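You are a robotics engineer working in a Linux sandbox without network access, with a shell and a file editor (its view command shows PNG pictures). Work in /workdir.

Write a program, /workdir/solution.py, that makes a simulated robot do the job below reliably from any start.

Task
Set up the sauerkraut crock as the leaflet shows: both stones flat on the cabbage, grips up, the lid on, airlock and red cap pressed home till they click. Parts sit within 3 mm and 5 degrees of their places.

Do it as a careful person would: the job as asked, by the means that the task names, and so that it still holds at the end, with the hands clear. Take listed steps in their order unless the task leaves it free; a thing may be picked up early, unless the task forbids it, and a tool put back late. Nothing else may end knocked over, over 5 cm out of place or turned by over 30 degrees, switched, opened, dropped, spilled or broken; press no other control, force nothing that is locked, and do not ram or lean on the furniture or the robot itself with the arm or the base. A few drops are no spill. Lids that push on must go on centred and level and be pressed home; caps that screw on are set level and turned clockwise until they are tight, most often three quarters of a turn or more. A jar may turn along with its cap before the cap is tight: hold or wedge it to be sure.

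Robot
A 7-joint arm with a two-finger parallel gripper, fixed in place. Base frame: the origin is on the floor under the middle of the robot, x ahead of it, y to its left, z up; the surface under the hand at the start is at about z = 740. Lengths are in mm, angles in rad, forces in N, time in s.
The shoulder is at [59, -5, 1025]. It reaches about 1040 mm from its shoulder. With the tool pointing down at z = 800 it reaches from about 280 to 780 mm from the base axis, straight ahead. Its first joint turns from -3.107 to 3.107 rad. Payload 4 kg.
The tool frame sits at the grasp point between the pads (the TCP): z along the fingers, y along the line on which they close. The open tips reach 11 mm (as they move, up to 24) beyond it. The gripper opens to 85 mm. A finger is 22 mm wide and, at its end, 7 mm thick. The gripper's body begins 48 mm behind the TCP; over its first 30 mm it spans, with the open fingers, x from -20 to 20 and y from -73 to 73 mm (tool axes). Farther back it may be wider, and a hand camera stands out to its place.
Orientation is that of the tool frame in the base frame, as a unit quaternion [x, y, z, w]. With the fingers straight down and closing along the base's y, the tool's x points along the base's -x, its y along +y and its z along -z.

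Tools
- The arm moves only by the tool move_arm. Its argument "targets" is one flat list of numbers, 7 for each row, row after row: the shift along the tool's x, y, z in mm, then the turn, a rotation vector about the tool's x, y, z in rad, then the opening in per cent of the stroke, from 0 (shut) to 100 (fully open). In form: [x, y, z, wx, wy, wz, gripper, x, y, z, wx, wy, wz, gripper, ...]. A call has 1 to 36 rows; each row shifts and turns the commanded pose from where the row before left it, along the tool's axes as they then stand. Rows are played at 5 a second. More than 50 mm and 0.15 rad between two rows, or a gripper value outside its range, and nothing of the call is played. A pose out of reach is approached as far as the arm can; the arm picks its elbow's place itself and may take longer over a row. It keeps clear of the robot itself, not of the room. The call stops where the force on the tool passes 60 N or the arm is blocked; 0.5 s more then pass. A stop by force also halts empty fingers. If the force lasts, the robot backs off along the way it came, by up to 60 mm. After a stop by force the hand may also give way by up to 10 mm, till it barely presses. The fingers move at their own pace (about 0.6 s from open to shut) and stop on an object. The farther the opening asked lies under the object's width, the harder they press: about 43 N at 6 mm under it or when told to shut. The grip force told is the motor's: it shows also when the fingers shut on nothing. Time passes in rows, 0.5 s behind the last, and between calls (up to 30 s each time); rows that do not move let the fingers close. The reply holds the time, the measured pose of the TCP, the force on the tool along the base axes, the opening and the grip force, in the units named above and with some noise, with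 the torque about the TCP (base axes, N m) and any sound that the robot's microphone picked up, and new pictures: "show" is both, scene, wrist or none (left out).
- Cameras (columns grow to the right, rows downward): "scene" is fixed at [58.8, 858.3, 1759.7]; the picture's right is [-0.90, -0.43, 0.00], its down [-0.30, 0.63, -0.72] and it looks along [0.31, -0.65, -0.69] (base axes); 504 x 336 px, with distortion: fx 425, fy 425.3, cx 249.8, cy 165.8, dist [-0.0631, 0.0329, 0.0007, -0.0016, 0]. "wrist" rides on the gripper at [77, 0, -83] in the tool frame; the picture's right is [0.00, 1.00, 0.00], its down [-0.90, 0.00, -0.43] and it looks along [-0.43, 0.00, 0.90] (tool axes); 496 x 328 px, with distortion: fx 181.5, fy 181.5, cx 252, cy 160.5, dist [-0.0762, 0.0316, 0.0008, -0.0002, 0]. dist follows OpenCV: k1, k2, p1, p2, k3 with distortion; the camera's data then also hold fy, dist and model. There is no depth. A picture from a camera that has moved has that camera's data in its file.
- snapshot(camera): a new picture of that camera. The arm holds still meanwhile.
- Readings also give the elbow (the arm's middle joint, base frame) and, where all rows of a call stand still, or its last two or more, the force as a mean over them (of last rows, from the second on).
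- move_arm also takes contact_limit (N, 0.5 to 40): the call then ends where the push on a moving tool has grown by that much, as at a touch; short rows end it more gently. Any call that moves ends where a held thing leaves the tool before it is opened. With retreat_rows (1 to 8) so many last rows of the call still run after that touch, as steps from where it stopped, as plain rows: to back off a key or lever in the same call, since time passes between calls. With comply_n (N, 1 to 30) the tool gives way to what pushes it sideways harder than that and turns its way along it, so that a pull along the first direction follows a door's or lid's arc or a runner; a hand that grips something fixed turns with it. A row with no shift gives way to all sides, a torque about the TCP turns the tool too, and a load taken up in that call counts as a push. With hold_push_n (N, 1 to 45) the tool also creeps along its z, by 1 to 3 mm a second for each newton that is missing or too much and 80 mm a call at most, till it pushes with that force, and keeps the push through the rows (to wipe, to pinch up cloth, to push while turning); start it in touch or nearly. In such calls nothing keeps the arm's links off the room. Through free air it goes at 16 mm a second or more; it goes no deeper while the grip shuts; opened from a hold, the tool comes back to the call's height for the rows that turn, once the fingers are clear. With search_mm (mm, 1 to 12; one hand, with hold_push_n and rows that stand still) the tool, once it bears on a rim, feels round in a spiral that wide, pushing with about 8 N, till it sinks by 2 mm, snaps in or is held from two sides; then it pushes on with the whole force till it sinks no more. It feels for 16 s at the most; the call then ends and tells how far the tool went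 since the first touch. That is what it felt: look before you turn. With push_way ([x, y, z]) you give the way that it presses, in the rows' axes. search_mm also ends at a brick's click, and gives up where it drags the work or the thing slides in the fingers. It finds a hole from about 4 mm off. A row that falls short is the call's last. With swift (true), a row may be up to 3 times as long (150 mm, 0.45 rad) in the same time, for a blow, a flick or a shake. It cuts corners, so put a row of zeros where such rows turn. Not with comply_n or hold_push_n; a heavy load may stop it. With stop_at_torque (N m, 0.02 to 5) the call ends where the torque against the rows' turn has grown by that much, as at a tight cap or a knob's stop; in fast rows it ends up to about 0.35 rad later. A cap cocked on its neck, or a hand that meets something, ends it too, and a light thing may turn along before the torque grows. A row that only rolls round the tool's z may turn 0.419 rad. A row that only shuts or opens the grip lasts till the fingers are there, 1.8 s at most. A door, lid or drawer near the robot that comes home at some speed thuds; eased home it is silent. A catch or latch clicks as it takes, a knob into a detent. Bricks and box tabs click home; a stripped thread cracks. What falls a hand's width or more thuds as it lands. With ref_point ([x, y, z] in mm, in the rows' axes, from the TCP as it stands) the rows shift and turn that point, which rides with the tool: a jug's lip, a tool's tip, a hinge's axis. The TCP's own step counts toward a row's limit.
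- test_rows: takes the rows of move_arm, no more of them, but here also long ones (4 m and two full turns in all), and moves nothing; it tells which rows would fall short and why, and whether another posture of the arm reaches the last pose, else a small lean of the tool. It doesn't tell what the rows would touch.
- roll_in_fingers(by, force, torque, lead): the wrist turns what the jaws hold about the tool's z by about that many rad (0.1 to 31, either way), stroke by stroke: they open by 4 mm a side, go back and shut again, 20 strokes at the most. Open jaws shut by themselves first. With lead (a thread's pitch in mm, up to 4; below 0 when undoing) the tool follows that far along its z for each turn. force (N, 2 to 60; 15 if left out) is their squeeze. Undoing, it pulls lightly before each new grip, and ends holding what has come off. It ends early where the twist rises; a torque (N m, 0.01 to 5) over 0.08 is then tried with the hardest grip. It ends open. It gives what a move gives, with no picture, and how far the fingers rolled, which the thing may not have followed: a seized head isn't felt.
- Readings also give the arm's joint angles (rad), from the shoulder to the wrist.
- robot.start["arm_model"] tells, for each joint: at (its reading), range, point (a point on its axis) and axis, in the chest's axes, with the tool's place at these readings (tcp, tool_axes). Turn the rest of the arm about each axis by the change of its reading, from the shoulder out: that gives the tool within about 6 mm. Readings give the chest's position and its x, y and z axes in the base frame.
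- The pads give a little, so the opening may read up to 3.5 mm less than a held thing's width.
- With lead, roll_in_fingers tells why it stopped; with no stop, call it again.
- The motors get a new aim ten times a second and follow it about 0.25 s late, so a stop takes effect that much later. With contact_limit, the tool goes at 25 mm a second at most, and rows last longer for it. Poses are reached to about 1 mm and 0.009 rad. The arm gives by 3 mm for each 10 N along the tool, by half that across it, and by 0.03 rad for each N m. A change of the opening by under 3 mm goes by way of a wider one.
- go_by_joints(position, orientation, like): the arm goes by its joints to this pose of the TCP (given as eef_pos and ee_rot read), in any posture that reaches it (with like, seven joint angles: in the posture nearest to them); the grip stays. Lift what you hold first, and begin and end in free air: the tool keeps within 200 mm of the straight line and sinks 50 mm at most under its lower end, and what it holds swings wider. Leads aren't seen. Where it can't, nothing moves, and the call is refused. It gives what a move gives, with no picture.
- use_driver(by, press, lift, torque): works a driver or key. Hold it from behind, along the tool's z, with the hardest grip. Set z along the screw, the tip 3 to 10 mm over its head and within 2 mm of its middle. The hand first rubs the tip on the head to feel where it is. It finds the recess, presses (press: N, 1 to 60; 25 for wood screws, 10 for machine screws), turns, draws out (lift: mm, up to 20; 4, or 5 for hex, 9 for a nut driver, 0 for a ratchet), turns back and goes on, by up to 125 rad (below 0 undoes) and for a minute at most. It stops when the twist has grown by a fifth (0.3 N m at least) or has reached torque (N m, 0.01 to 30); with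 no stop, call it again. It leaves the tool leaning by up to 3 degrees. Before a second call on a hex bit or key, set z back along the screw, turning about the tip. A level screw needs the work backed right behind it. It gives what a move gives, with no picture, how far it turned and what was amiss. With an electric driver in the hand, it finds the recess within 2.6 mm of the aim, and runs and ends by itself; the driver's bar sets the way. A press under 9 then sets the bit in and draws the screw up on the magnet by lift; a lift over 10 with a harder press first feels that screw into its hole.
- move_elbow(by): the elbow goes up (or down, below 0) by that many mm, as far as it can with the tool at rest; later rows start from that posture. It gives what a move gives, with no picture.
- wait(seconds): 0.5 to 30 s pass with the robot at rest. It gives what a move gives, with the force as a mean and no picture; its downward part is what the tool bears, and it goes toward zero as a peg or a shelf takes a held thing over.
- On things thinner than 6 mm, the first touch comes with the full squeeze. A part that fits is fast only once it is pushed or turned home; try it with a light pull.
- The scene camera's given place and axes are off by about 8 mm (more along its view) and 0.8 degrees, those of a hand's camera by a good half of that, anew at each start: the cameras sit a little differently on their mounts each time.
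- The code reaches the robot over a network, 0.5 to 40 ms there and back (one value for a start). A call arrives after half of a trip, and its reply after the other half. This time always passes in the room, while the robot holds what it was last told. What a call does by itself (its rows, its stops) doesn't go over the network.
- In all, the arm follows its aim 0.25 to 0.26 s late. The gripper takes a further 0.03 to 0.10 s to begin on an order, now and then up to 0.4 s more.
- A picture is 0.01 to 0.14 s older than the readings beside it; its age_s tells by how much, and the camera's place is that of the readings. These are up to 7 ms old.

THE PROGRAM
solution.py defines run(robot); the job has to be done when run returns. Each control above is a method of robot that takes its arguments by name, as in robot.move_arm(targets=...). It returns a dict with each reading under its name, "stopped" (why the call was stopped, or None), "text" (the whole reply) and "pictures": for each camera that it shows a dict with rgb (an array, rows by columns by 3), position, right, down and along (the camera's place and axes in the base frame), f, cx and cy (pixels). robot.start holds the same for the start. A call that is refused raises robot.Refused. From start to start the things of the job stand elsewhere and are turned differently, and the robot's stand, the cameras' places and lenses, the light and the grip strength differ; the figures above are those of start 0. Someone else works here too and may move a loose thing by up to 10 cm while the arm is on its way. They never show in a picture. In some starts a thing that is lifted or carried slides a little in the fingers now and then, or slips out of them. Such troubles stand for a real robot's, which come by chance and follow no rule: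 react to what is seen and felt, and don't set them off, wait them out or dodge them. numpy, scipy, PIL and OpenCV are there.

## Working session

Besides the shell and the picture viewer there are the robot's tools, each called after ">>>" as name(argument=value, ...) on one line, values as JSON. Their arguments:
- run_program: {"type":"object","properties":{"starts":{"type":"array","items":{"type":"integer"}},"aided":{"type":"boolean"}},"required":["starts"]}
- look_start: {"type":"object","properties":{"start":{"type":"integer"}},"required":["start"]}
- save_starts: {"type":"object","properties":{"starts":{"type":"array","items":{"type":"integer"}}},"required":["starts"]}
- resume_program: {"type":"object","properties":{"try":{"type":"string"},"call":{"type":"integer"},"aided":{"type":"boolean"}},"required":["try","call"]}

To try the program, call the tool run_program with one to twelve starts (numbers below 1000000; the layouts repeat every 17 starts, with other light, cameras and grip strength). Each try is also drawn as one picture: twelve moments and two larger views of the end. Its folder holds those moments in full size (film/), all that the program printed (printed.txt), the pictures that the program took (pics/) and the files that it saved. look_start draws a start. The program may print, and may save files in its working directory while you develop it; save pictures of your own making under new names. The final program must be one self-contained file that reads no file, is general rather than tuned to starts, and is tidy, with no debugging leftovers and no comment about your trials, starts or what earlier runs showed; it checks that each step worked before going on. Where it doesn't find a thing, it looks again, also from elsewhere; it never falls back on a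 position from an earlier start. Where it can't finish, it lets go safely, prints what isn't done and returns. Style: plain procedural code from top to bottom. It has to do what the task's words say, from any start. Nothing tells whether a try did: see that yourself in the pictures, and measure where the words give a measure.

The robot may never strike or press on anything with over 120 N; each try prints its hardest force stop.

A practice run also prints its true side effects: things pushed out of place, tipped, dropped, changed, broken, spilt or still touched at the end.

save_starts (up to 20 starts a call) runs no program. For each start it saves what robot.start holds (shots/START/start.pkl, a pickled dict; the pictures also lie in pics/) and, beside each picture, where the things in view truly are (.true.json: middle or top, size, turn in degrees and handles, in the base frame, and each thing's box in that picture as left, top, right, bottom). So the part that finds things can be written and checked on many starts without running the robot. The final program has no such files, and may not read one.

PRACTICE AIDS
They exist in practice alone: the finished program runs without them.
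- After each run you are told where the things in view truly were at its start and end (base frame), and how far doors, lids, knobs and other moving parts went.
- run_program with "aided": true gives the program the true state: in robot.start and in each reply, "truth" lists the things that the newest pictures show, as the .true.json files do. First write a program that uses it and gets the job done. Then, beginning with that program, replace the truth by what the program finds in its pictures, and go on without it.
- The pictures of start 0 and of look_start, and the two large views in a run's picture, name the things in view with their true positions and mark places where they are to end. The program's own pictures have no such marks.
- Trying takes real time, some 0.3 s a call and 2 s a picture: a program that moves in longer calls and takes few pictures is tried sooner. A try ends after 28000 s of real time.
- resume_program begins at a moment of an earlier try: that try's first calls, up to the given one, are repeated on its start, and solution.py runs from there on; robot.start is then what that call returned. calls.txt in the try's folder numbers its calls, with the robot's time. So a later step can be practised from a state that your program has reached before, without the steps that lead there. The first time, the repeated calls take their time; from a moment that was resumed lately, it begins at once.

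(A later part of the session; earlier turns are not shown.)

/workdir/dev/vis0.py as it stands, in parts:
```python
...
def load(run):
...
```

View /workdir/viz/a.png

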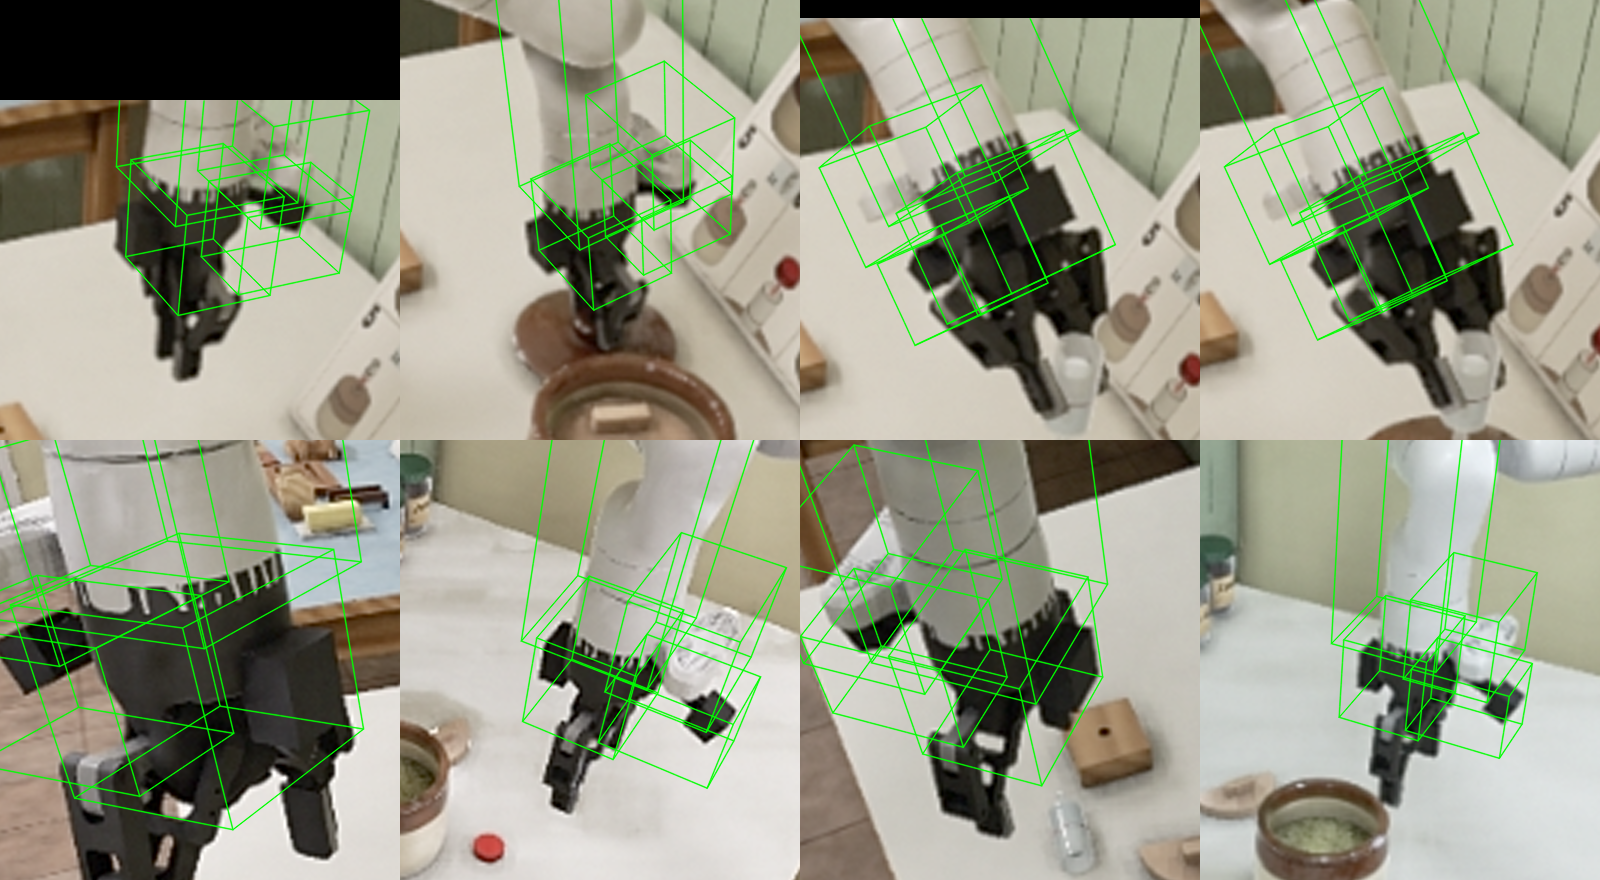

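View /workdir/viz/b.png

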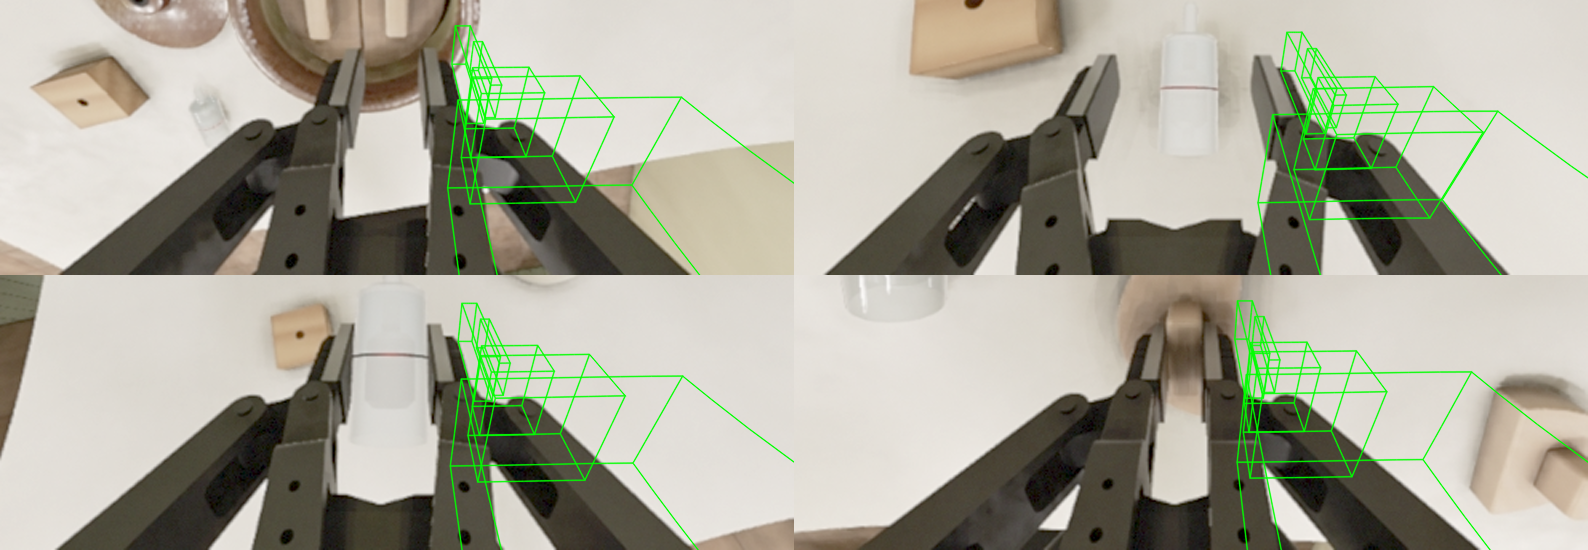

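```bash
mkdir -p /workdir/src; cd /workdir/src; cat > a_head.py <<'E'
"""Set up the sauerkraut crock: two stones, the lid, the airlock and its red cap.

Lengths are in mm and angles in rad. A pose is a 4x4 matrix. Each thing's frame has its origin
at the foot of its axis (for a stone, the axis of the whole disc) and z up along it.
"""
import itertools

import cv2
import numpy as np
from scipy.ndimage import map_coordinates
from scipy.spatial.transform import Rotation

TABLE = 740.0
SHOULDER = np.array([60.0, 0.0, 1025.0])
UPPER_ARM, FOREARM, HAND = 420.8, 314.3, 309.7
JOINT_LOW = np.array([-3.05, -2.2, -3.05, 0.035, -3.05, -2.04, -3.05])
JOINT_HIGH = np.array([3.05, 2.2, 3.05, 2.53, 3.05, 2.04, 3.05])
STROKE = 85.0
HOVER = 70.0

KIND = {"crock": "crock", "first stone": "stone", "second stone": "stone", "lid": "lid",
        "airlock": "airlock", "cap": "cap", "holder": "holder"}
# What each part sits on, and how far above that thing's origin.
SEAT = {"first stone": ("crock", 78.0), "second stone": ("crock", 78.0), "lid": ("crock", 121.0),
        "airlock": ("lid", 14.0), "cap": ("airlock", 74.5)}

# All that the program knows about the robot and the room; run() fills it.
W = {}


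# ---------------------------------------------------------------- poses

def shift(x=0.0, y=0.0, z=0.0):
    pose = np.eye(4)
    pose[:3, 3] = x, y, z
    return pose


def turn(x=0.0, y=0.0, z=0.0):
    pose = np.eye(4)
    pose[:3, :3] = cv2.Rodrigues(np.array([x, y, z], float))[0]
    return pose


def inverse(pose):
    return np.linalg.inv(pose)


def apply(pose, points):
    return np.asarray(points, float) @ pose[:3, :3].T + pose[:3, 3]


def rotvec(pose):
    return Rotation.from_matrix(pose[:3, :3]).as_rotvec()


def apart(a, b):
    """Distance and angle between two poses."""
    return np.linalg.norm(a[:3, 3] - b[:3, 3]), np.linalg.norm(rotvec(inverse(a) @ b))


def blend(a, b, share):
    pose = a @ turn(*share * rotvec(inverse(a) @ b))
    pose[:3, 3] = a[:3, 3] + share * (b[:3, 3] - a[:3, 3])
    return pose


def wrap(angle):
    return (angle + np.pi) % (2 * np.pi) - np.pi


def raised(pose, height):
    return shift(z=height) @ pose


def tool_pose(point, heading, lean):
    """Fingers down, the camera's side toward `heading`, the tips swung that way by `lean`."""
    return shift(*point) @ turn(z=heading) @ turn(x=np.pi) @ turn(y=lean)


def heading_of(tool):
    return np.arctan2(tool[0, 1], -tool[1, 1])


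def polar(point):
    """Bearing and distance of a point, seen from the shoulder."""
    x, y = point[0] - SHOULDER[0], point[1] - SHOULDER[1]
    return np.arctan2(y, x), np.hypot(x, y)


def from_polar(bearing, radius, z):
    return np.array([SHOULDER[0] + radius * np.cos(bearing), SHOULDER[1] + radius * np.sin(bearing), z])


def headings(count):
    return np.arange(count) * 2 * np.pi / count


# ---------------------------------------------------------------- shapes

def ring(radius, z, count=72):
    angle = headings(count)
    return np.column_stack([radius * np.cos(angle), radius * np.sin(angle), np.full(count, z)])


def rings(*profile):
    return np.vstack([ring(radius, z) for radius, z in profile])


def corners(box):
    return np.array(list(itertools.product(box[0:2], box[2:4], box[4:6])), float)


def half_disc(radius, flat, z):
    angle = np.linspace(np.arcsin(flat / radius), np.pi - np.arcsin(flat / radius), 37)
    return np.column_stack([radius * np.cos(angle), radius * np.sin(angle), np.full(37, z)])


def turned_skin(*profile):
    """Points about 5 mm apart on a surface of revolution."""
    points = []
    for a, b in itertools.pairwise(np.array(profile, float)):
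        for radius, z in np.linspace(a, b, int(np.linalg.norm(b - a) / 5) + 2):
            points.append(ring(radius, z, int(1.25 * radius) + 1))
    return np.vstack(points)


def box_skin(box):
    """Points about 5 mm apart that fill a box."""
    axes = [np.linspace(a, b, int((b - a) / 5) + 2) for a, b in zip(box[0::2], box[1::2])]
    return np.array(list(itertools.product(*axes)))


BAR = (-20.5, 20.5, 18.3, 32.3, 17.5, 36.0)
BOUNDS = {"stone": (-58.5, 58.5, 1.5, 58.5, 0, 36), "lid": (-73.5, 73.5, -73.5, 73.5, 0, 36),
          "airlock": (-15.5, 15.5, -15.5, 15.5, 0, 84), "cap": (-19, 19, -19, 19, 0, 13),
          "holder": (-35, 35, -35, 35, 0, 32), "crock": (-76, 76, -76, 76, 0, 128)}
DISC = turned_skin((58.5, 0), (58.5, 17.5), (0, 17.5))
SKIN = {"crock": turned_skin((76, 0), (76, 128), (63, 128), (63, 78)),
        "stone": np.vstack([DISC[DISC[:, 1] > 1], box_skin(BAR)]),
        "lid": turned_skin((73.5, 5), (73.5, 11), (19.5, 20), (19.5, 36), (0, 36)),
        "airlock": turned_skin((4, 0), (4, 22), (15.5, 22), (15.5, 84), (0, 84)),
        "cap": turned_skin((18.75, 0), (18.75, 13), (0, 13)),
        "holder": box_skin(BOUNDS["holder"])}
# The airlock's frame when it lies with its middle over the origin and its stem along x.
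LYING = shift(42, 0, 15.5) @ turn(y=-np.pi / 2)


def middle(name, pose):
    return apply(pose, np.reshape(BOUNDS[KIND[name]], (3, 2)).mean(1))


def tip_reach(opening):
    """How far the fingertips stand beyond the TCP."""
    return 24 - 13 * (np.clip(opening, 0, STROKE) / STROKE) ** 2.3


def finger_boxes(opening):
    """The finger on the +y side as boxes (x, y and z ranges) in the tool frame."""
    y, tip = opening / 2, tip_reach(opening)
    return [(-11, 11, y, y + 7, tip - 38, tip), (-8, 8, y + 7, y + 11, tip - 38, tip - 9),
            (-15, 15, y, y + 20, tip - 50, tip - 37), (-19, 19, 0.8 * y, y + 32, tip - 64, tip - 47),
            (-20, 20, 0.3 * y, 66 + y / 6, -92, tip - 58)]


def hand_boxes(opening):
    """The +y half of fingers, palm, wrist and camera; the last four with a margin."""
    return finger_boxes(opening) + [(-58, 42, 0, 48, -150, -62), (-52, 52, 0, 52, -365, -140),
                                    (20, 108, 0, 32, -125, -62), (20, 98, 0, 52, -200, -122)]
E
cat > b_arm.py <<'E'


# ---------------------------------------------------------------- reach and room

def joints_for(tool):
    """Joint angles with the elbow up for a tool pose, or None where it is out of reach."""
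    wrist = tool[:3, 3] - HAND * tool[:3, 2]
    bearing, radius = polar(wrist)
    rise = wrist[2] - SHOULDER[2]
    bend = (radius ** 2 + rise ** 2 - UPPER_ARM ** 2 - FOREARM ** 2) / (2 * UPPER_ARM * FOREARM)
    if abs(bend) > 1 or radius < 230:
        return None
    elbow = np.arccos(bend)
    pitch = np.arctan2(radius, rise) - np.arctan2(FOREARM * np.sin(elbow), UPPER_ARM + FOREARM * bend)
    m = (turn(z=bearing) @ turn(y=pitch + elbow)).T @ tool
    return np.array([bearing, pitch, 0, elbow, -np.arctan2(m[1, 2], m[0, 2]),
                     np.arccos(np.clip(m[2, 2], -1, 1)), wrap(np.pi - np.arctan2(m[2, 1], -m[2, 0]))])


def joint_margin(tool):
    """How far the arm is from a joint's end, a straight elbow or a straight wrist."""
    joints = joints_for(tool)
    if joints is None:
        return -1.0
    return min((joints - JOINT_LOW).min(), (JOINT_HIGH - joints).min(), joints[3] - 0.1, joints[5] - 0.1)


def obstacles(*without):
    """Points on everything that stands on the table, but for the things named."""
    skins = [apply(pose, SKIN[KIND[name]]) for name, pose in W["things"].items() if name not in without]
    return np.vstack(skins + [W["leaflet"]])


def box_gap(boxes, local):
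    """Least distance from boxes to points in their frame, 40 at most."""
    low, high = np.array(boxes)[:, 0::2], np.array(boxes)[:, 1::2]
    near = local[((local > low.min(0) - 40) & (local < high.max(0) + 40)).all(1), None]
    outside = np.maximum(np.maximum(low - near, near - high), 0)
    return np.sqrt((outside ** 2).sum(2).min(initial=1600))


def hand_gap(tool, opening, points):
    local = apply(inverse(tool), points)
    local[:, 1] = np.abs(local[:, 1])
    return box_gap(hand_boxes(opening), local)


def strain(tool, opening, points, hover=HOVER):
    """A price for coming straight down to a tool pose: 0 is easy, inf can't be done."""
    way = [raised(tool, height) for height in (hover, hover / 2, 12, 0)]
    margin = min(joint_margin(way[0]), joint_margin(tool))
    if margin < 0.15:
        return np.inf
    gap = min(hand_gap(pose, opening, points) for pose in way)
    if gap < 0.5:
        return np.inf
    return 6 * max(0.45 - margin, 0) + 0.03 * max(10 - gap, 0) ** 2


def within_reach(tool):
    """The pose itself, or the nearest one toward the shoulder that the elbow can stretch to."""
    wrist = tool[:3, 3] - HAND * tool[:3, 2]
    bearing, radius = polar(wrist)
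    excess = max(radius - np.sqrt(max(728 ** 2 - (wrist[2] - SHOULDER[2]) ** 2, 0)), 0)
    return shift(-excess * np.cos(bearing), -excess * np.sin(bearing)) @ tool


def sweep(start, end):
    """Poses from start to end round the shoulder; the camera never swings through the arm's side."""
    ends = []
    for pose in (start, end):
        bearing, radius = polar(pose[:3, 3])
        ends.append([bearing, radius, pose[2, 3], wrap(heading_of(pose) - bearing)])
    leans = [turn(z=-heading_of(pose)) @ shift(*-pose[:3, 3]) @ pose for pose in (start, end)]
    change = np.abs(np.subtract(*ends))
    length = np.linalg.norm(change[:3] * [max(ends[0][1], ends[1][1]), 1, 1])
    angle = change[0] + change[3] + apart(*leans)[1]
    count = int(max(length / 30, angle / 0.11)) + 1
    poses = []
    for share in np.arange(1, count + 1) / count:
        bearing, radius, z, heading = np.add(np.multiply(ends[0], 1 - share), np.multiply(ends[1], share))
        pose = shift(*from_polar(bearing, radius, z)) @ turn(z=bearing + heading) @ blend(*leans, share)
        poses.append(within_reach(pose))
    return poses


def route(goal, opening):
    """Tool poses that lead to the goal clear of everything, or None."""
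    start, held = W["aim"], W["held"]
    points = obstacles(held)

    def gap(tool):
        hand = hand_gap(tool, opening, points)
        if not held:
            return hand
        return min(hand, box_gap([BOUNDS[KIND[held]]], apply(inverse(tool @ W["in hand"]), points)))

    def via(pose, z, furthest):
        bearing, radius = polar(pose[:3, 3])
        return shift(*from_polar(bearing, min(radius, furthest), z) - pose[:3, 3]) @ pose

    needed = min(18, gap(start) - 1, gap(goal) - 1)
    lowest = max(start[2, 3], goal[2, 3])
    if np.linalg.norm((goal - start)[:2, 3]) > 110:
        tallest = max([apply(pose, SKIN[KIND[name]])[:, 2].max() for name, pose in W["things"].items()
                       if name != held], default=TABLE + 230)
        lowest = max(lowest, tallest + 60)
    for extra, furthest in itertools.product((0, 40, 90, 150), (900, 660, 560)):
        stops = [start, via(start, lowest + extra, furthest), via(goal, lowest + extra, furthest), goal]
        poses = [pose for a, b in itertools.pairwise(stops) if max(apart(a, b)) > 1e-6 for pose in sweep(a, b)]
        if any(joint_margin(pose) < 0.08 for pose in poses):
            continue
        joints = [joints_for(pose) for pose in poses]
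        if all(np.abs(a - b).max() < 1 for a, b in itertools.pairwise(joints)) and all(
                gap(pose) > needed for pose in poses):
            return poses + [goal]
    return None


# ---------------------------------------------------------------- moving

def note(reply):
    """Keep the readings of a reply."""
    W["tool"] = shift(*reply["eef_pos"])
    W["tool"][:3, :3] = Rotation.from_quat(reply["ee_rot"]).as_matrix()
    W["opening"] = reply["opening"]
    W["force"] = np.array(reply["wrist_force"])
    W["clicks"] += any("heard" in line and ("snap" in line or "click" in line)
                       for line in reply["text"].splitlines())
    return reply


def play(poses, step=40.0, **options):
    """Take the tool through these poses in straight lines; tells whether it went unstopped."""
    rows = []
    for a, b in itertools.pairwise([W["aim"]] + poses):
        distance, angle = apart(a, b)
        count = int(max(distance / step, angle / 0.13)) + 1
        for here, there in itertools.pairwise(blend(a, b, k / count) for k in range(count + 1)):
            row = inverse(here) @ there
            rows.append([*row[:3, 3], *rotvec(row), 100 * W["asked"] / STROKE])
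    for first in range(0, len(rows), 36):
        reply = note(W["robot"].move_arm(targets=np.ravel(rows[first:first + 36]).tolist(), **options))
        if reply["stopped"]:
            W["aim"] = W["tool"]
            return False
    distance, angle = apart(poses[-1], W["tool"])
    if "contact_limit" in options:
        W["aim"] = poses[-1]
    else:
        W["aim"] = blend(poses[-1], W["tool"], 0.3 if distance < 3 and angle < 0.03 else 1)
    return True


def fingers(opening):
    W["asked"] = float(np.clip(opening, 0, STROKE))
    note(W["robot"].move_arm(targets=[0.0] * 6 + [100 * W["asked"] / STROKE]))


def go_by_joints(goal):
    like = joints_for(goal)
    if like is None:
        return False
    try:
        note(W["robot"].go_by_joints(position=goal[:3, 3].tolist(), like=like.tolist(),
                                     orientation=Rotation.from_matrix(goal[:3, :3]).as_quat().tolist()))
    except W["robot"].Refused:
        return False
    W["aim"] = W["tool"]
    return True


def travel(goal):
    """Bring the tool to a pose in free air; tells whether it got there."""
    for _ in range(2):
        poses = route(goal, W["opening"])
        if poses is None:
            return False
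        play(poses)
        distance, angle = apart(goal, W["tool"])
        if distance < 4 and angle < 0.04:
            return True
        if W["held"] and not holding():
            return False
        play([within_reach(raised(W["aim"], max(1080 - W["aim"][2, 3], 0)))])
        go_by_joints(W["aim"])
    return False


def feel(goal, force, step=4.0):
    """Go straight toward a pose and stop at a touch; tells whether there was one."""
    return not play([goal], step, contact_limit=force)


def holding():
    return W["opening"] > W["width"] - 6
E
cat > d_plan.py <<'E'


# ---------------------------------------------------------------- choosing grips

def pinch(point, floor, heading, lean, width):
    """The tool pose whose pads close on a point while their lowest corner stays at `floor`."""
    z = floor + tip_reach(width) * np.cos(lean) + 11 * abs(np.sin(lean))
    back = (z - point[2]) * np.tan(lean)
    return tool_pose((point[0] - back * np.cos(heading), point[1] - back * np.sin(heading), z), heading, lean)


def grips(name):
    """The ways to hold a part. `final` marks those with which it can go into its place."""
    found = []

    def add(pose, width, price, final=True):
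        for room, extra in ((26, 0), (14, 0.4), (6, 1.5)):
            found.append(dict(pose=pose, width=width, opening=width + room, price=price + extra, final=final))

    if KIND[name] == "stone":
        for side, lean in itertools.product(range(4), np.radians([0, 12, 24, 34])):
            width = 41 if side % 2 else 14
            add(pinch((0, 25.3, 29), 20.5, side * np.pi / 2, lean, width), width, 1.5 * (side % 2) + 5 * lean ** 2)
    elif name == "airlock":
        for along, lean in itertools.product((50, 60), np.radians([45, 38, 52])):
            price = (along - 50) / 10 + 4 * abs(lean - np.pi / 4)
            add(inverse(LYING) @ pinch((42 - along, 0, 15.5), 2.5, 0, lean, 31), 31, price)
        for along, side, lean in itertools.product((52, 36, 70), (0, np.pi), np.radians([0, 15, 30])):
            price = abs(along - 52) / 20 + lean
            add(inverse(LYING) @ pinch((42 - along, 0, 15.5), 3, side, lean, 31), 31, price, final=False)
    else:
        height, floor, width = (29, 21.5, 39) if name == "lid" else (7.5, 2.0, 37.5)
        for lean in np.radians([0, 10, 20, 30]):
            add(pinch((0, 0, height), floor, 0, lean, width), width, 12 * (lean - 0.15) ** 2)
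    return found


def likenesses(name, pose):
    """The poses that can't be told from this one: a round part looks the same at every heading."""
    if name not in ("lid", "cap"):
        return [pose]
    return [pose @ turn(z=angle) for angle in headings(24)]


def seat_pose(name, heading):
    below, height = SEAT[name]
    return shift(*apply(W["things"][below], (0, 0, height))) @ turn(z=heading)


def seat_headings(name):
    return [W["split"] + np.pi * (name == "second stone")] if KIND[name] == "stone" else headings(24)


def best_pick(name, pose, grip, points):
    """Price and pose (among its likenesses) for taking a part with this grip."""
    options = []
    for like in likenesses(name, pose):
        tool = like @ grip["pose"]
        twist = abs(wrap(heading_of(tool) - polar(tool[:3, 3])[0]))
        options.append((grip["price"] + 0.2 * twist + strain(tool, grip["opening"], points), like))
    return min(options, key=lambda option: option[0])


def seat_prices(name, grip_pose, width, angles):
    """The price of setting a part into its place at each of these headings."""
    points = obstacles(name, *(["airlock"] if name == "cap" else ["lid"] if name == "lid" else []))
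    prices = []
    for angle in angles:
        tool = seat_pose(name, angle) @ grip_pose
        twist = abs(wrap(heading_of(tool) - polar(tool[:3, 3])[0]))
        prices.append(0.2 * twist + strain(tool, width + 10, points, HOVER + 10))
    return np.array(prices)


def final_grips(name, pose, angles):
    """Grips that take the part from `pose` to its place, each with its price for every heading."""
    points = obstacles(name)
    options, known = [], {}
    for grip in grips(name):
        price, like = best_pick(name, pose, grip, points) if grip["final"] else (np.inf, None)
        if np.isfinite(price):
            key = grip["pose"].tobytes()
            if key not in known:
                known[key] = seat_prices(name, grip["pose"], grip["width"], angles)
            options.append((price + known[key], dict(grip, like=like)))
    return options


def choose_split():
    """The heading of the line between the stones that suits the grips on both of them best."""
    angles = headings(24)
    first, second = (np.min([np.full(24, 50.0)] + [prices for prices, _ in final_grips(name, W["things"][name], angles)], 0)
                     for name in ("first stone", "second stone"))
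    W["split"] = angles[np.argmin(first + np.roll(second, 12))]


def direct_grip(name, pose):
    """The cheapest grip that takes the part from `pose` to its place, and its price."""
    options = [(prices.min(), grip) for prices, grip in final_grips(name, pose, seat_headings(name))]
    return min(options, key=lambda option: option[0], default=(np.inf, None))


def resting(name, x, y, heading, z=TABLE):
    """The pose of a part that lies flat with its middle over x, y."""
    pose = shift(x, y, z) @ turn(z=heading)
    return pose @ LYING if name == "airlock" else pose @ shift(y=-30 if KIND[name] == "stone" else 0)


def free_spots(name):
    """Open places on the table among the things, the nearest first."""
    here = middle(name, W["things"][name])[:2]
    points = obstacles(name)[:, :2]
    size = np.ptp(SKIN[KIND[name]], axis=0).max() / 2
    spots = []
    for offset in itertools.product(range(-450, 451, 30), repeat=2):
        spot = here + offset
        if 430 < polar(spot)[1] < 640 and cv2.pointPolygonTest(W["work area"], spot.tolist(), True) > -40:
            room = np.linalg.norm(points - spot, axis=1).min() - size
            if room > 15:
                spots.append((np.hypot(*offset) + 6 * max(60 - room, 0), spot))
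    return [spot for _, spot in sorted(spots, key=lambda option: option[0])]


def detour_grip(name):
    """A grip and a spot to lay the part down on first, where it can't go straight to its place."""
    points = obstacles(name)
    picks = [(*best_pick(name, W["things"][name], grip, points), grip) for grip in grips(name)]
    picks = sorted((pick for pick in picks if np.isfinite(pick[0])), key=lambda pick: pick[0])[:8]
    best = (np.inf, None)
    for spot in free_spots(name)[:24:4] if picks else []:
        for angle in polar(spot)[0] + headings(8):
            pose = resting(name, *spot, angle)
            onward = direct_grip(name, pose)[0]
            for price, like, grip in picks if np.isfinite(onward) else []:
                price += onward + strain(pose @ grip["pose"], grip["width"] + 20, points)
                if price < best[0]:
                    best = (price, dict(grip, like=like, detour=pose))
        if best[0] < picks[0][0] + 3:
            break
    return best


def choose_grip(name):
    price, grip = direct_grip(name, W["things"][name])
    if price > 5.5:
        other_price, other = detour_grip(name)
        if other_price + 1 < price:
            return other
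    return grip if np.isfinite(price) else None
E
cd ..; python3 - <<'E'
import json,pickle
# leaflet / holder truth available in logs
for run in ('003_start4','004_start1','005_start7','006_start9','007_start3'):
    L=pickle.load(open(f'runs/{run}/log.pkl','rb')); seen={}
    for r in L:
        for t in r.get('truth',[]): seen.setdefault((t['name'],tuple(t['centre'])) if 'jar' in t['name'] else t['name'],t)
    print(run,[ (t['name'],t['centre'],t['size'],t['yaw']) for k,t in seen.items() if t['name'] in('leaflet','airlock holder') or 'jar' in t['name']])
print(L[3]['text']);print(L[3].keys())
E
grep -h "contact\|stopped\|heard" runs/010_start3/printed.txt | head -8
```

```text
003_start4 [('leaflet', [920.0, -43.0, 873.0], [420.0, 193.0, 265.0], -101.0), ('airlock holder', [550.0, 345.0, 756.0], [70.0, 70.0, 32.0], -90.0)]
004_start1 [('airlock holder', [550.0, 195.0, 756.0], [70.0, 70.0, 32.0], -90.0), ('leaflet', [857.0, -248.0, 873.0], [420.0, 193.0, 265.0], -85.0)]
005_start7 [('airlock holder', [687.0, 164.0, 756.0], [70.0, 70.0, 32.0], -55.0), ('leaflet', [986.0, -42.0, 873.0], [420.0, 193.0, 265.0], -94.0), ('sea salt jar', [1033.0, -585.0, 795.0], [72.0, 72.0, 110.0], -102.0)]
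006_start9 [('airlock holder', [600.0, 345.0, 756.0], [70.0, 70.0, 32.0], -90.0), ('leaflet', [987.0, 25.0, 873.0], [420.0, 193.0, 265.0], -91.0)]
007_start3 [('airlock holder', [600.0, 195.0, 756.0], [70.0, 70.0, 32.0], -90.0), ('leaflet', [974.0, -67.0, 873.0], [420.0, 193.0, 265.0], -94.0)]
taken
dict_keys(['tag', 'stopped', 'text', 'time_s', 'eef_pos', 'ee_rot', 'wrist_force', 'moment', 'opening', 'grip_force', 'joint angles', 'elbow', "joints allow a turn about the tool's z of", 'chest position', 'chest axes', 'truth', 'pictures', 'taken'])
touch t 140.1 err [ 0.5  0.1 23. ] [ 0.11 -0.02  0.01] F [-1.3, -0.4, 0.3] op 36.7 stopped in row 9: the force on the tool changed by as much as was asked; the commanded pose now lies on the row's line, as far along as the tool got
   | time_s: 140.1 eef_pos: [661.5, -176.2, 986.6] wrist_force: [-1.3, -0.4, 0.3] moment: [0.01, 0.04, 0.03] opening: 36.7 grip_force: 32.7 stopped in row 9: the force on the tool changed by as much as was asked; the commanded pose now lies on the row's line, as far along as the tool got
touch t 142.6 err [ 0.1 -0.2 10.6] [-0.19 -0.55 -0.  ] F [0.0, -1.0, 1.2] op 36.9 stopped in row 8: the force on the tool changed by as much as was asked; the commanded pose now lies on the row's line, as far along as the tool got
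   | time_s: 142.6 eef_pos: [661.6, -176.4, 985.2] wrist_force: [0.0, -1.0, 1.2] moment: [-0.01, -0.01, 0.02] opening: 36.9 grip_force: 33.1 stopped in row 8: the force on the tool changed by as much as was asked; the commanded pose now lies on the row's line, as far along as the tool got
touch t 150.8 err [ 0.1  0.1 10.5] [ 0.03  0.23 -0.  ] F [-1.0, -0.4, 2.9] op 36.9 stopped in row 9: the force on the tool changed by as much as was asked; the commanded pose now lies on the row's line, as far along as the tool got
   | time_s: 150.8 eef_pos: [659.9, -177.3, 978.7] wrist_force: [-1.0, -0.4, 2.9] moment: [-0.01, 0.03, 0.0] opening: 36.9 grip_force: 33.2 stopped in row 9: the force on the tool changed by as much as was asked; the commanded pose now lies on the row's line, as far along as the tool got
```

```bash
cd /workdir; grep -v "^jump" runs/009_start3/printed.txt | sed -n '14,62p' | cut -c1-330; echo; tail -22 runs/011_start3/printed.txt | cut -c1-300
```

```text
touch t 74.2 err [ 0.3  0.  24.8] [ 0.02  0.11 -0.  ] F [-1.9, -0.4, -2.1] op 38.0 stopped in row 16: the force on the tool changed by as much as was asked; the commanded pose now lies on the row's line, as far along as the tool got
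   | time_s: 74.2 eef_pos: [657.9, -176.0, 909.0] wrist_force: [-1.9, -0.4, -2.1] moment: [0.01, 0.04, -0.03] opening: 38.0 grip_force: 33.1 stopped in row 16: the force on the tool changed by as much as was asked; the commanded pose now lies on the row's line, as far along as the tool got
TRUTH down [('crock', [656.0, -176.0, 804.0], 5.0, 0), ('k lid', [660.0, -177.0, 883.0], -123.0, 3), ('rlock', [532.0, 84.0, 756.0], -105.0, 90), ('k cap', [730.0, -312.0, 746.0], 79.0, 0)] tcp [ 657.9 -176.   909. ]
touch t 76.9 err [ 0.2 -0.2 10.1] [ 0.05 -0.47  0.02] F [-5.1, 0.8, 10.5] op 38.0 None
   | time_s: 76.9 eef_pos: [658.1, -176.2, 909.1] wrist_force: [-5.1, 0.8, 10.5] moment: [0.1, 0.04, 0.09] opening: 38.0 grip_force: 32.7
TRUTH pressed [('crock', [657.0, -176.0, 804.0], 5.0, 0), ('k lid', [661.0, -177.0, 883.0], -123.0, 3), ('rlock', [532.0, 84.0, 756.0], -105.0, 90), ('k cap', [730.0, -312.0, 746.0], 79.0, 0)] tcp [ 658.1 -176.2  909.1]
   | time_s: 78.3 eef_pos: [659.0, -176.5, 909.3] wrist_force: [-0.5, -0.3, 0.2] mean force: [-0.29, 0.09, -0.73] moment: [0.0, 0.0, -0.02] opening: 59.8 grip_force: 0.0
 t 79.3 err [ -0.9   1.4 -11.4] [-0.31  0.27 -0.03] F [-0.2, 0.2, 0.7] op 59.8 None
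TRUTH placed [('crock', [657.0, -176.0, 804.0], 5.0, 0), ('k lid', [656.0, -176.0, 879.0], -124.0, 0), ('rlock', [532.0, 84.0, 756.0], -105.0, 90), ('k cap', [730.0, -312.0, 746.0], 79.0, 0)] tcp [ 655.1 -174.6  953.6]
 t 87.6 err [0.79 1.24 0.3 ] [-0.07  0.05  0.16] F [-0.7, 0.1, 0.7] op 59.8 None
TRUTH pre air [('crock', [657.0, -176.0, 804.0], 5.0, 0), ('k lid', [656.0, -176.0, 879.0], -124.0, 0), ('rlock', [532.0, 84.0, 756.0], -105.0, 90), ('k cap', [730.0, -312.0, 746.0], 79.0, 0)] tcp [515.4  89.9 806.3]
 t 88.4 err [0.29 0.24 0.  ] [-0.07  0.05  0.16] F [0.0, 0.2, -0.3] op 59.8 None
   | time_s: 89.5 eef_pos: [514.7, 88.5, 765.8] wrist_force: [-0.4, -0.8, 0.2] mean force: [0.04, 0.14, 0.04] moment: [-0.01, 0.0, 0.02] opening: 32.0 grip_force: 32.7
TRUTH gripped [('crock', [657.0, -176.0, 804.0], 5.0, 0), ('k lid', [656.0, -176.0, 879.0], -124.0, 0), ('rlock', [532.0, 84.0, 756.0], -105.0, 90), ('k cap', [730.0, -312.0, 746.0], 79.0, 0)] tcp [514.7  88.5 765.8]
 t 91.6 err [-2.21 -0.16 -0.2 ] [-0.12 -0.09 -0.35] F [-0.2, -0.5, 1.0] op 32.0 None
TRUTH lifted [('crock', [657.0, -176.0, 804.0], 5.0, 0), ('k lid', [656.0, -176.0, 879.0], -124.0, 0), ('rlock', [530.0, 84.0, 1016.0], -106.0, 90), ('k cap', [730.0, -312.0, 746.0], 79.0, 0)] tcp [ 512.4   88.5 1025.8]
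91 [0.04 0.94 0.   0.8  0.75 1.66 1.24] 38
106 [0.05 0.79 0.   1.11 0.8  1.38 1.3 ] 38
121 [0.04 0.67 0.   1.36 0.88 1.11 1.38] 38
136 [0.01 0.56 0.   1.56 0.97 0.84 1.48] 38
151 [-0.07  0.47  0.    1.71  1.04  0.57  1.63] 38
166 [-0.17  0.42  0.    1.8   0.99  0.3   1.92] 38
-179 [-0.3   0.4   0.    1.83 -0.23  0.13 -2.89] 38
-164 [-0.43  0.43  0.    1.79 -1.03  0.35 -1.83] 38
-149 [-0.53  0.49  0.    1.68 -1.03  0.63 -1.59] 38
-134 [-0.6   0.58  0.    1.52 -0.95  0.9  -1.46] 38
-119 [-0.63  0.69  0.    1.31 -0.86  1.16 -1.36] 38
-104 [-0.63  0.82  0.    1.05 -0.79  1.43 -1.28] 38
-89 [-0.61  0.98  0.    0.72 -0.74  1.72 -1.23] 38
TRUTH hover air [('crock', [657.0, -176.0, 804.0], 5.0, 0), ('k lid', [656.0, -176.0, 879.0], -124.0, 0), ('rlock', [658.0, -185.0, 982.0], 16.0, 0), ('k cap', [730.0, -312.0, 746.0], 79.0, 0)] tcp [ 655.7 -175.4 1000. ]
 t 103.3 err [-0.1 -0.9 -1.1] [-0.01  0.34  0.26] F [-0.7, 0.9, -1.0] op 32.0 None
TRUTH hover air [('crock', [657.0, -176.0, 804.0], 5.0, 0), ('k lid', [656.0, -176.0, 879.0], -124.0, 0), ('rlock', [656.0, -177.0, 956.0], 16.0, 0), ('k cap', [730.0, -312.0, 746.0], 79.0, 0)] tcp [ 653.9 -167.9  973.9]
touch t 109.4 err [0.4 0.2 3.2] [0.18 0.05 0.07] F [-1.0, 0.6, 0.1] op 32.0 None
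   | time_s: 109.4 eef_pos: [654.3, -167.7, 937.1] wrist_force: [-1.0, 0.6, 0.1] moment: [0.0, 0.05, -0.02] opening: 32.0 grip_force: 33.0
TRUTH pushed [('crock', [657.0, -176.0, 804.0], 5.0, 0), ('k lid', [657.0, -177.0, 879.0], -124.0, 0), ('rlock', [657.0, -177.0, 919.0], 16.0, 0), ('k cap', [730.0, -312.0, 746.0], 79.0, 0)] tcp [ 654.3 -167.7  937.1]
touch t 111.5 err [ 0.   0.5 12.9] [-0.16 -0.2  -0.01] F [-0.2, -0.2, 0.5] op 32.0 stopped in row 7: the force on the tool changed by as much as was asked; the commanded pose now lies on the row's line, as far along as the tool got
   | time_s: 111.5 eef_pos: [654.3, -167.2, 935.0] wrist_force: [-0.2, -0.2, 0.5] moment: [-0.03, 0.04, -0.02] opening: 32.0 grip_force: 33.1 heard: snap stopped in row 7: the force on the tool changed by as much as was asked; the commanded pose now lies on the row's line, as far along as the tool got
TRUTH pushed [('crock', [657.0, -176.0, 804.0], 5.0, 0), ('k lid', [657.0, -177.0, 879.0], -124.0, 0), ('rlock', [657.0, -177.0, 917.0], 16.0, 0), ('k cap', [730.0, -312.0, 746.0], 79.0, 0)] tcp [ 654.3 -167.2  935. ]
touch t 114.1 err [-0.3  0.4 15. ] [-0.17 -0.12 -0.22] F [-0.8, 1.0, 1.0] op 32.0 stopped in row 10: the force on the tool changed by as much as was asked; the commanded pose now lies on the row's line, as far along as the tool got
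   | time_s: 114.1 eef_pos: [654.0, -166.8, 935.0] wrist_force: [-0.8, 1.0, 1.0] moment: [0.02, 0.02, -0.04] opening: 32.0 grip_force: 32.4 stopped in row 10: the force on the tool changed by as much as was asked; the commanded pose now lies on the row's line, as far along as the tool got
TRUTH pushed [('crock', [657.0, -176.0, 804.0], 5.0, 0), ('k lid', [656.0, -176.0, 879.0], -124.0, 0), ('rlock', [656.0, -176.0, 917.0], 16.0, 0), ('k cap', [730.0, -312.0, 746.0], 79.0, 0)] tcp [ 654.  -166.8  935. ]
touch t 116.7 err [ 0.5 -0.2 14.9] [-0.12 -0.23 -0.09] F [-4.9, 2.7, 22.8] op 32.0 None
   | time_s: 116.7 eef_pos: [654.5, -167.0, 934.9] wrist_force: [-4.9, 2.7, 22.8] moment: [-0.14, 0.31, 0.0] opening: 32.0 grip_force: 32.8
TRUTH pushed [('crock', [657.0, -176.0, 804.0], 5.0, 0), ('k lid', [657.0, -177.0, 879.0], -124.0, 0), ('rlock', [657.0, -177.0, 917.0], 16.0, 0), ('k cap', [730.0, -312.0, 746.0], 79.0, 0)] tcp [ 654.5 -167.   934.9]
   | time_s: 118.2 eef_pos: [655.1, -167.0, 934.8] wrist_force: [0.2, -0.5, -0.6] mean force: [-0.18, -0.16, 0.57] moment: [0.02, 0.01, 0.02] opening: 59.6 grip_force: 0.0
 t 119.2 err [ -1.82  -1.52 -14.69] [0.42 0.41 0.08] F [0.2, 0.3, -0.7] op 59.6 None
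TRUTH released [('crock', [657.0, -176.0, 804.0], 5.0, 0), ('k lid', [658.0, -177.0, 879.0], -124.0, 0), ('rlock', [658.0, -177.0, 917.0], 16.0, 0), ('k cap', [730.0, -312.0, 746.0], 79.0, 0)] tcp [ 642.3 -127.3  992.3]
 t 125.2 err [2.52 0.73 2.1 ] [ 0.02 -0.35  0.04] F [-0.3, -0.1, 1.0] op 59.6 None
TRUTH pre cap [('crock', [656.0, -176.0, 804.0], 5.0, 0), ('k lid', [785.0, -248.0, 761.0], -139.0, 3), ('rlock', [786.0, -247.0, 799.0], 1.0, 3), ('k cap', [730.0, -313.0, 747.0], 80.0, 0)] tcp [ 729.8 -310.   808.1]

   | time_s: 159.9 eef_pos: [657.3, -176.9, 985.4] wrist_force: [-0.5, 0.8, 0.2] moment: [0.0, 0.04, 0.03] opening: 37.0 grip_force: 32.6 stopped in row 9: the force on the tool changed by as much as was asked; the commanded pose now lies on the row's line, as far along as the tool got
TRUTH pushed [('crock', [657.0, -176.0, 804.0], 5.0, 0), ('k lid', [657.0, -177.0, 879.0], -124.0, 0), ('rlock', [657.0, -177.0, 917.0], 16.0, 0), ('k cap', [659.0, -177.0, 964.0], 87.0, 1)] tcp [ 657.3 -176.9  985.4]
 t 160.7 err [0.7 0.3 0.7] [-0.42 -0.02  0.03] F [-0.1, -0.2, 0.0] op 37.0 None
 t 161.5 err [-0.2 -0.3  0.3] [ 0.1  -0.45  0.08] F [0.3, 0.2, 0.8] op 37.0 None
touch t 165.0 err [-0.1  0.5  5.7] [ 0.02  0.11 -0.  ] F [0.5, 0.0, 0.3] op 37.0 stopped in row 15: the force on the tool changed by as much as was asked; the commanded pose now lies on the row's line, as far along as the tool got
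   | time_s: 165.0 eef_pos: [655.9, -176.1, 978.0] wrist_force: [0.5, 0.0, 0.3] moment: [-0.02, -0.02, 0.0] opening: 37.0 grip_force: 32.6 stopped in row 15: the force on the tool changed by as much as was asked; the commanded pose now lies on the row's line, as far along as the tool got
TRUTH pushed [('crock', [657.0, -176.0, 804.0], 5.0, 0), ('k lid', [658.0, -177.0, 879.0], -124.0, 0), ('rlock', [658.0, -177.0, 917.0], 16.0, 0), ('k cap', [658.0, -177.0, 957.0], 87.0, 0)] tcp [ 655.9 -176.1  978. ]
touch t 167.5 err [-1.   0.2 10.7] [0.13 0.1  0.01] F [-0.2, -0.7, -1.7] op 37.0 stopped in row 10: the force on the tool changed by as much as was asked; the commanded pose now lies on the row's line, as far along as the tool got
   | time_s: 167.5 eef_pos: [654.9, -175.9, 976.7] wrist_force: [-0.2, -0.7, -1.7] moment: [0.02, 0.0, -0.01] opening: 37.0 grip_force: 32.7 heard: snap stopped in row 10: the force on the tool changed by as much as was asked; the commanded pose now lies on the row's line, as far along as the tool g
TRUTH pushed [('crock', [657.0, -176.0, 804.0], 5.0, 0), ('k lid', [657.0, -177.0, 879.0], -124.0, 0), ('rlock', [657.0, -177.0, 917.0], 16.0, 0), ('k cap', [657.0, -177.0, 956.0], 87.0, 0)] tcp [ 654.9 -175.9  976.7]
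touch t 170.5 err [ 0.2  0.  12. ] [-0.09 -0.69 -0.12] F [-4.1, 2.0, 15.4] op 37.2 None
   | time_s: 170.5 eef_pos: [655.1, -175.9, 976.7] wrist_force: [-4.1, 2.0, 15.4] moment: [0.15, 0.11, -0.03] opening: 37.2 grip_force: 32.4
TRUTH pushed [('crock', [657.0, -176.0, 804.0], 5.0, 0), ('k lid', [657.0, -177.0, 879.0], -124.0, 0), ('rlock', [657.0, -177.0, 917.0], 16.0, 0), ('k cap', [657.0, -177.0, 956.0], 87.0, 0)] tcp [ 655.1 -175.9  976.7]
touch t 172.7 err [ 0.1 -0.1 -8.1] [-0.07  0.37  0.12] F [-1.8, 0.5, 4.5] op 37.2 None
   | time_s: 172.7 eef_pos: [655.2, -176.0, 976.6] wrist_force: [-1.8, 0.5, 4.5] moment: [-0.02, -0.01, 0.0] opening: 37.2 grip_force: 32.9
TRUTH pulled [('crock', [657.0, -176.0, 804.0], 5.0, 0), ('k lid', [657.0, -177.0, 879.0], -124.0, 0), ('rlock', [657.0, -177.0, 917.0], 16.0, 0), ('k cap', [657.0, -177.0, 956.0], 88.0, 0)] tcp [ 655.2 -176.   976.6]
touch t 175.1 err [0.  0.  9.9] [ 0.11 -0.02  0.01] F [-0.1, -0.6, 0.2] op 37.2 stopped in row 9: the force on the tool changed by as much as was asked; the commanded pose now lies on the row's line, as far along as the tool got
   | time_s: 175.1 eef_pos: [655.2, -176.0, 976.5] wrist_force: [-0.1, -0.6, 0.2] moment: [-0.04, -0.13, 0.04] opening: 37.2 grip_force: 32.5 stopped in row 9: the force on the tool changed by as much as was asked; the commanded pose now lies on the row's line, as far along as the tool got
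TRUTH pushed [('crock', [657.0, -176.0, 804.0], 5.0, 0), ('k lid', [657.0, -177.0, 879.0], -124.0, 0), ('rlock', [657.0, -177.0, 917.0], 16.0, 0), ('k cap', [657.0, -177.0, 956.0], 88.0, 0)] tcp [ 655.2 -176.   976.5]
   | time_s: 176.3 eef_pos: [655.4, -176.1, 976.6] wrist_force: [-0.1, 0.8, -1.1] mean force: [0.05, -0.06, -0.06] moment: [0.0, 0.02, 0.01] opening: 59.8 grip_force: 0.1
 t 177.1 err [-1.4  0.   0.1] [-0.07  0.04  0.17] F [-0.5, 0.2, -0.7] op 59.8 None
TRUTH released [('crock', [657.0, -176.0, 804.0], 5.0, 0), ('k lid', [657.0, -177.0, 879.0], -124.0, 0), ('rlock', [657.0, -177.0, 917.0], 16.0, 0), ('k cap', [657.0, -177.0, 956.0], 88.0, 0)] tcp [ 654.  -176.1 1016.7]
```

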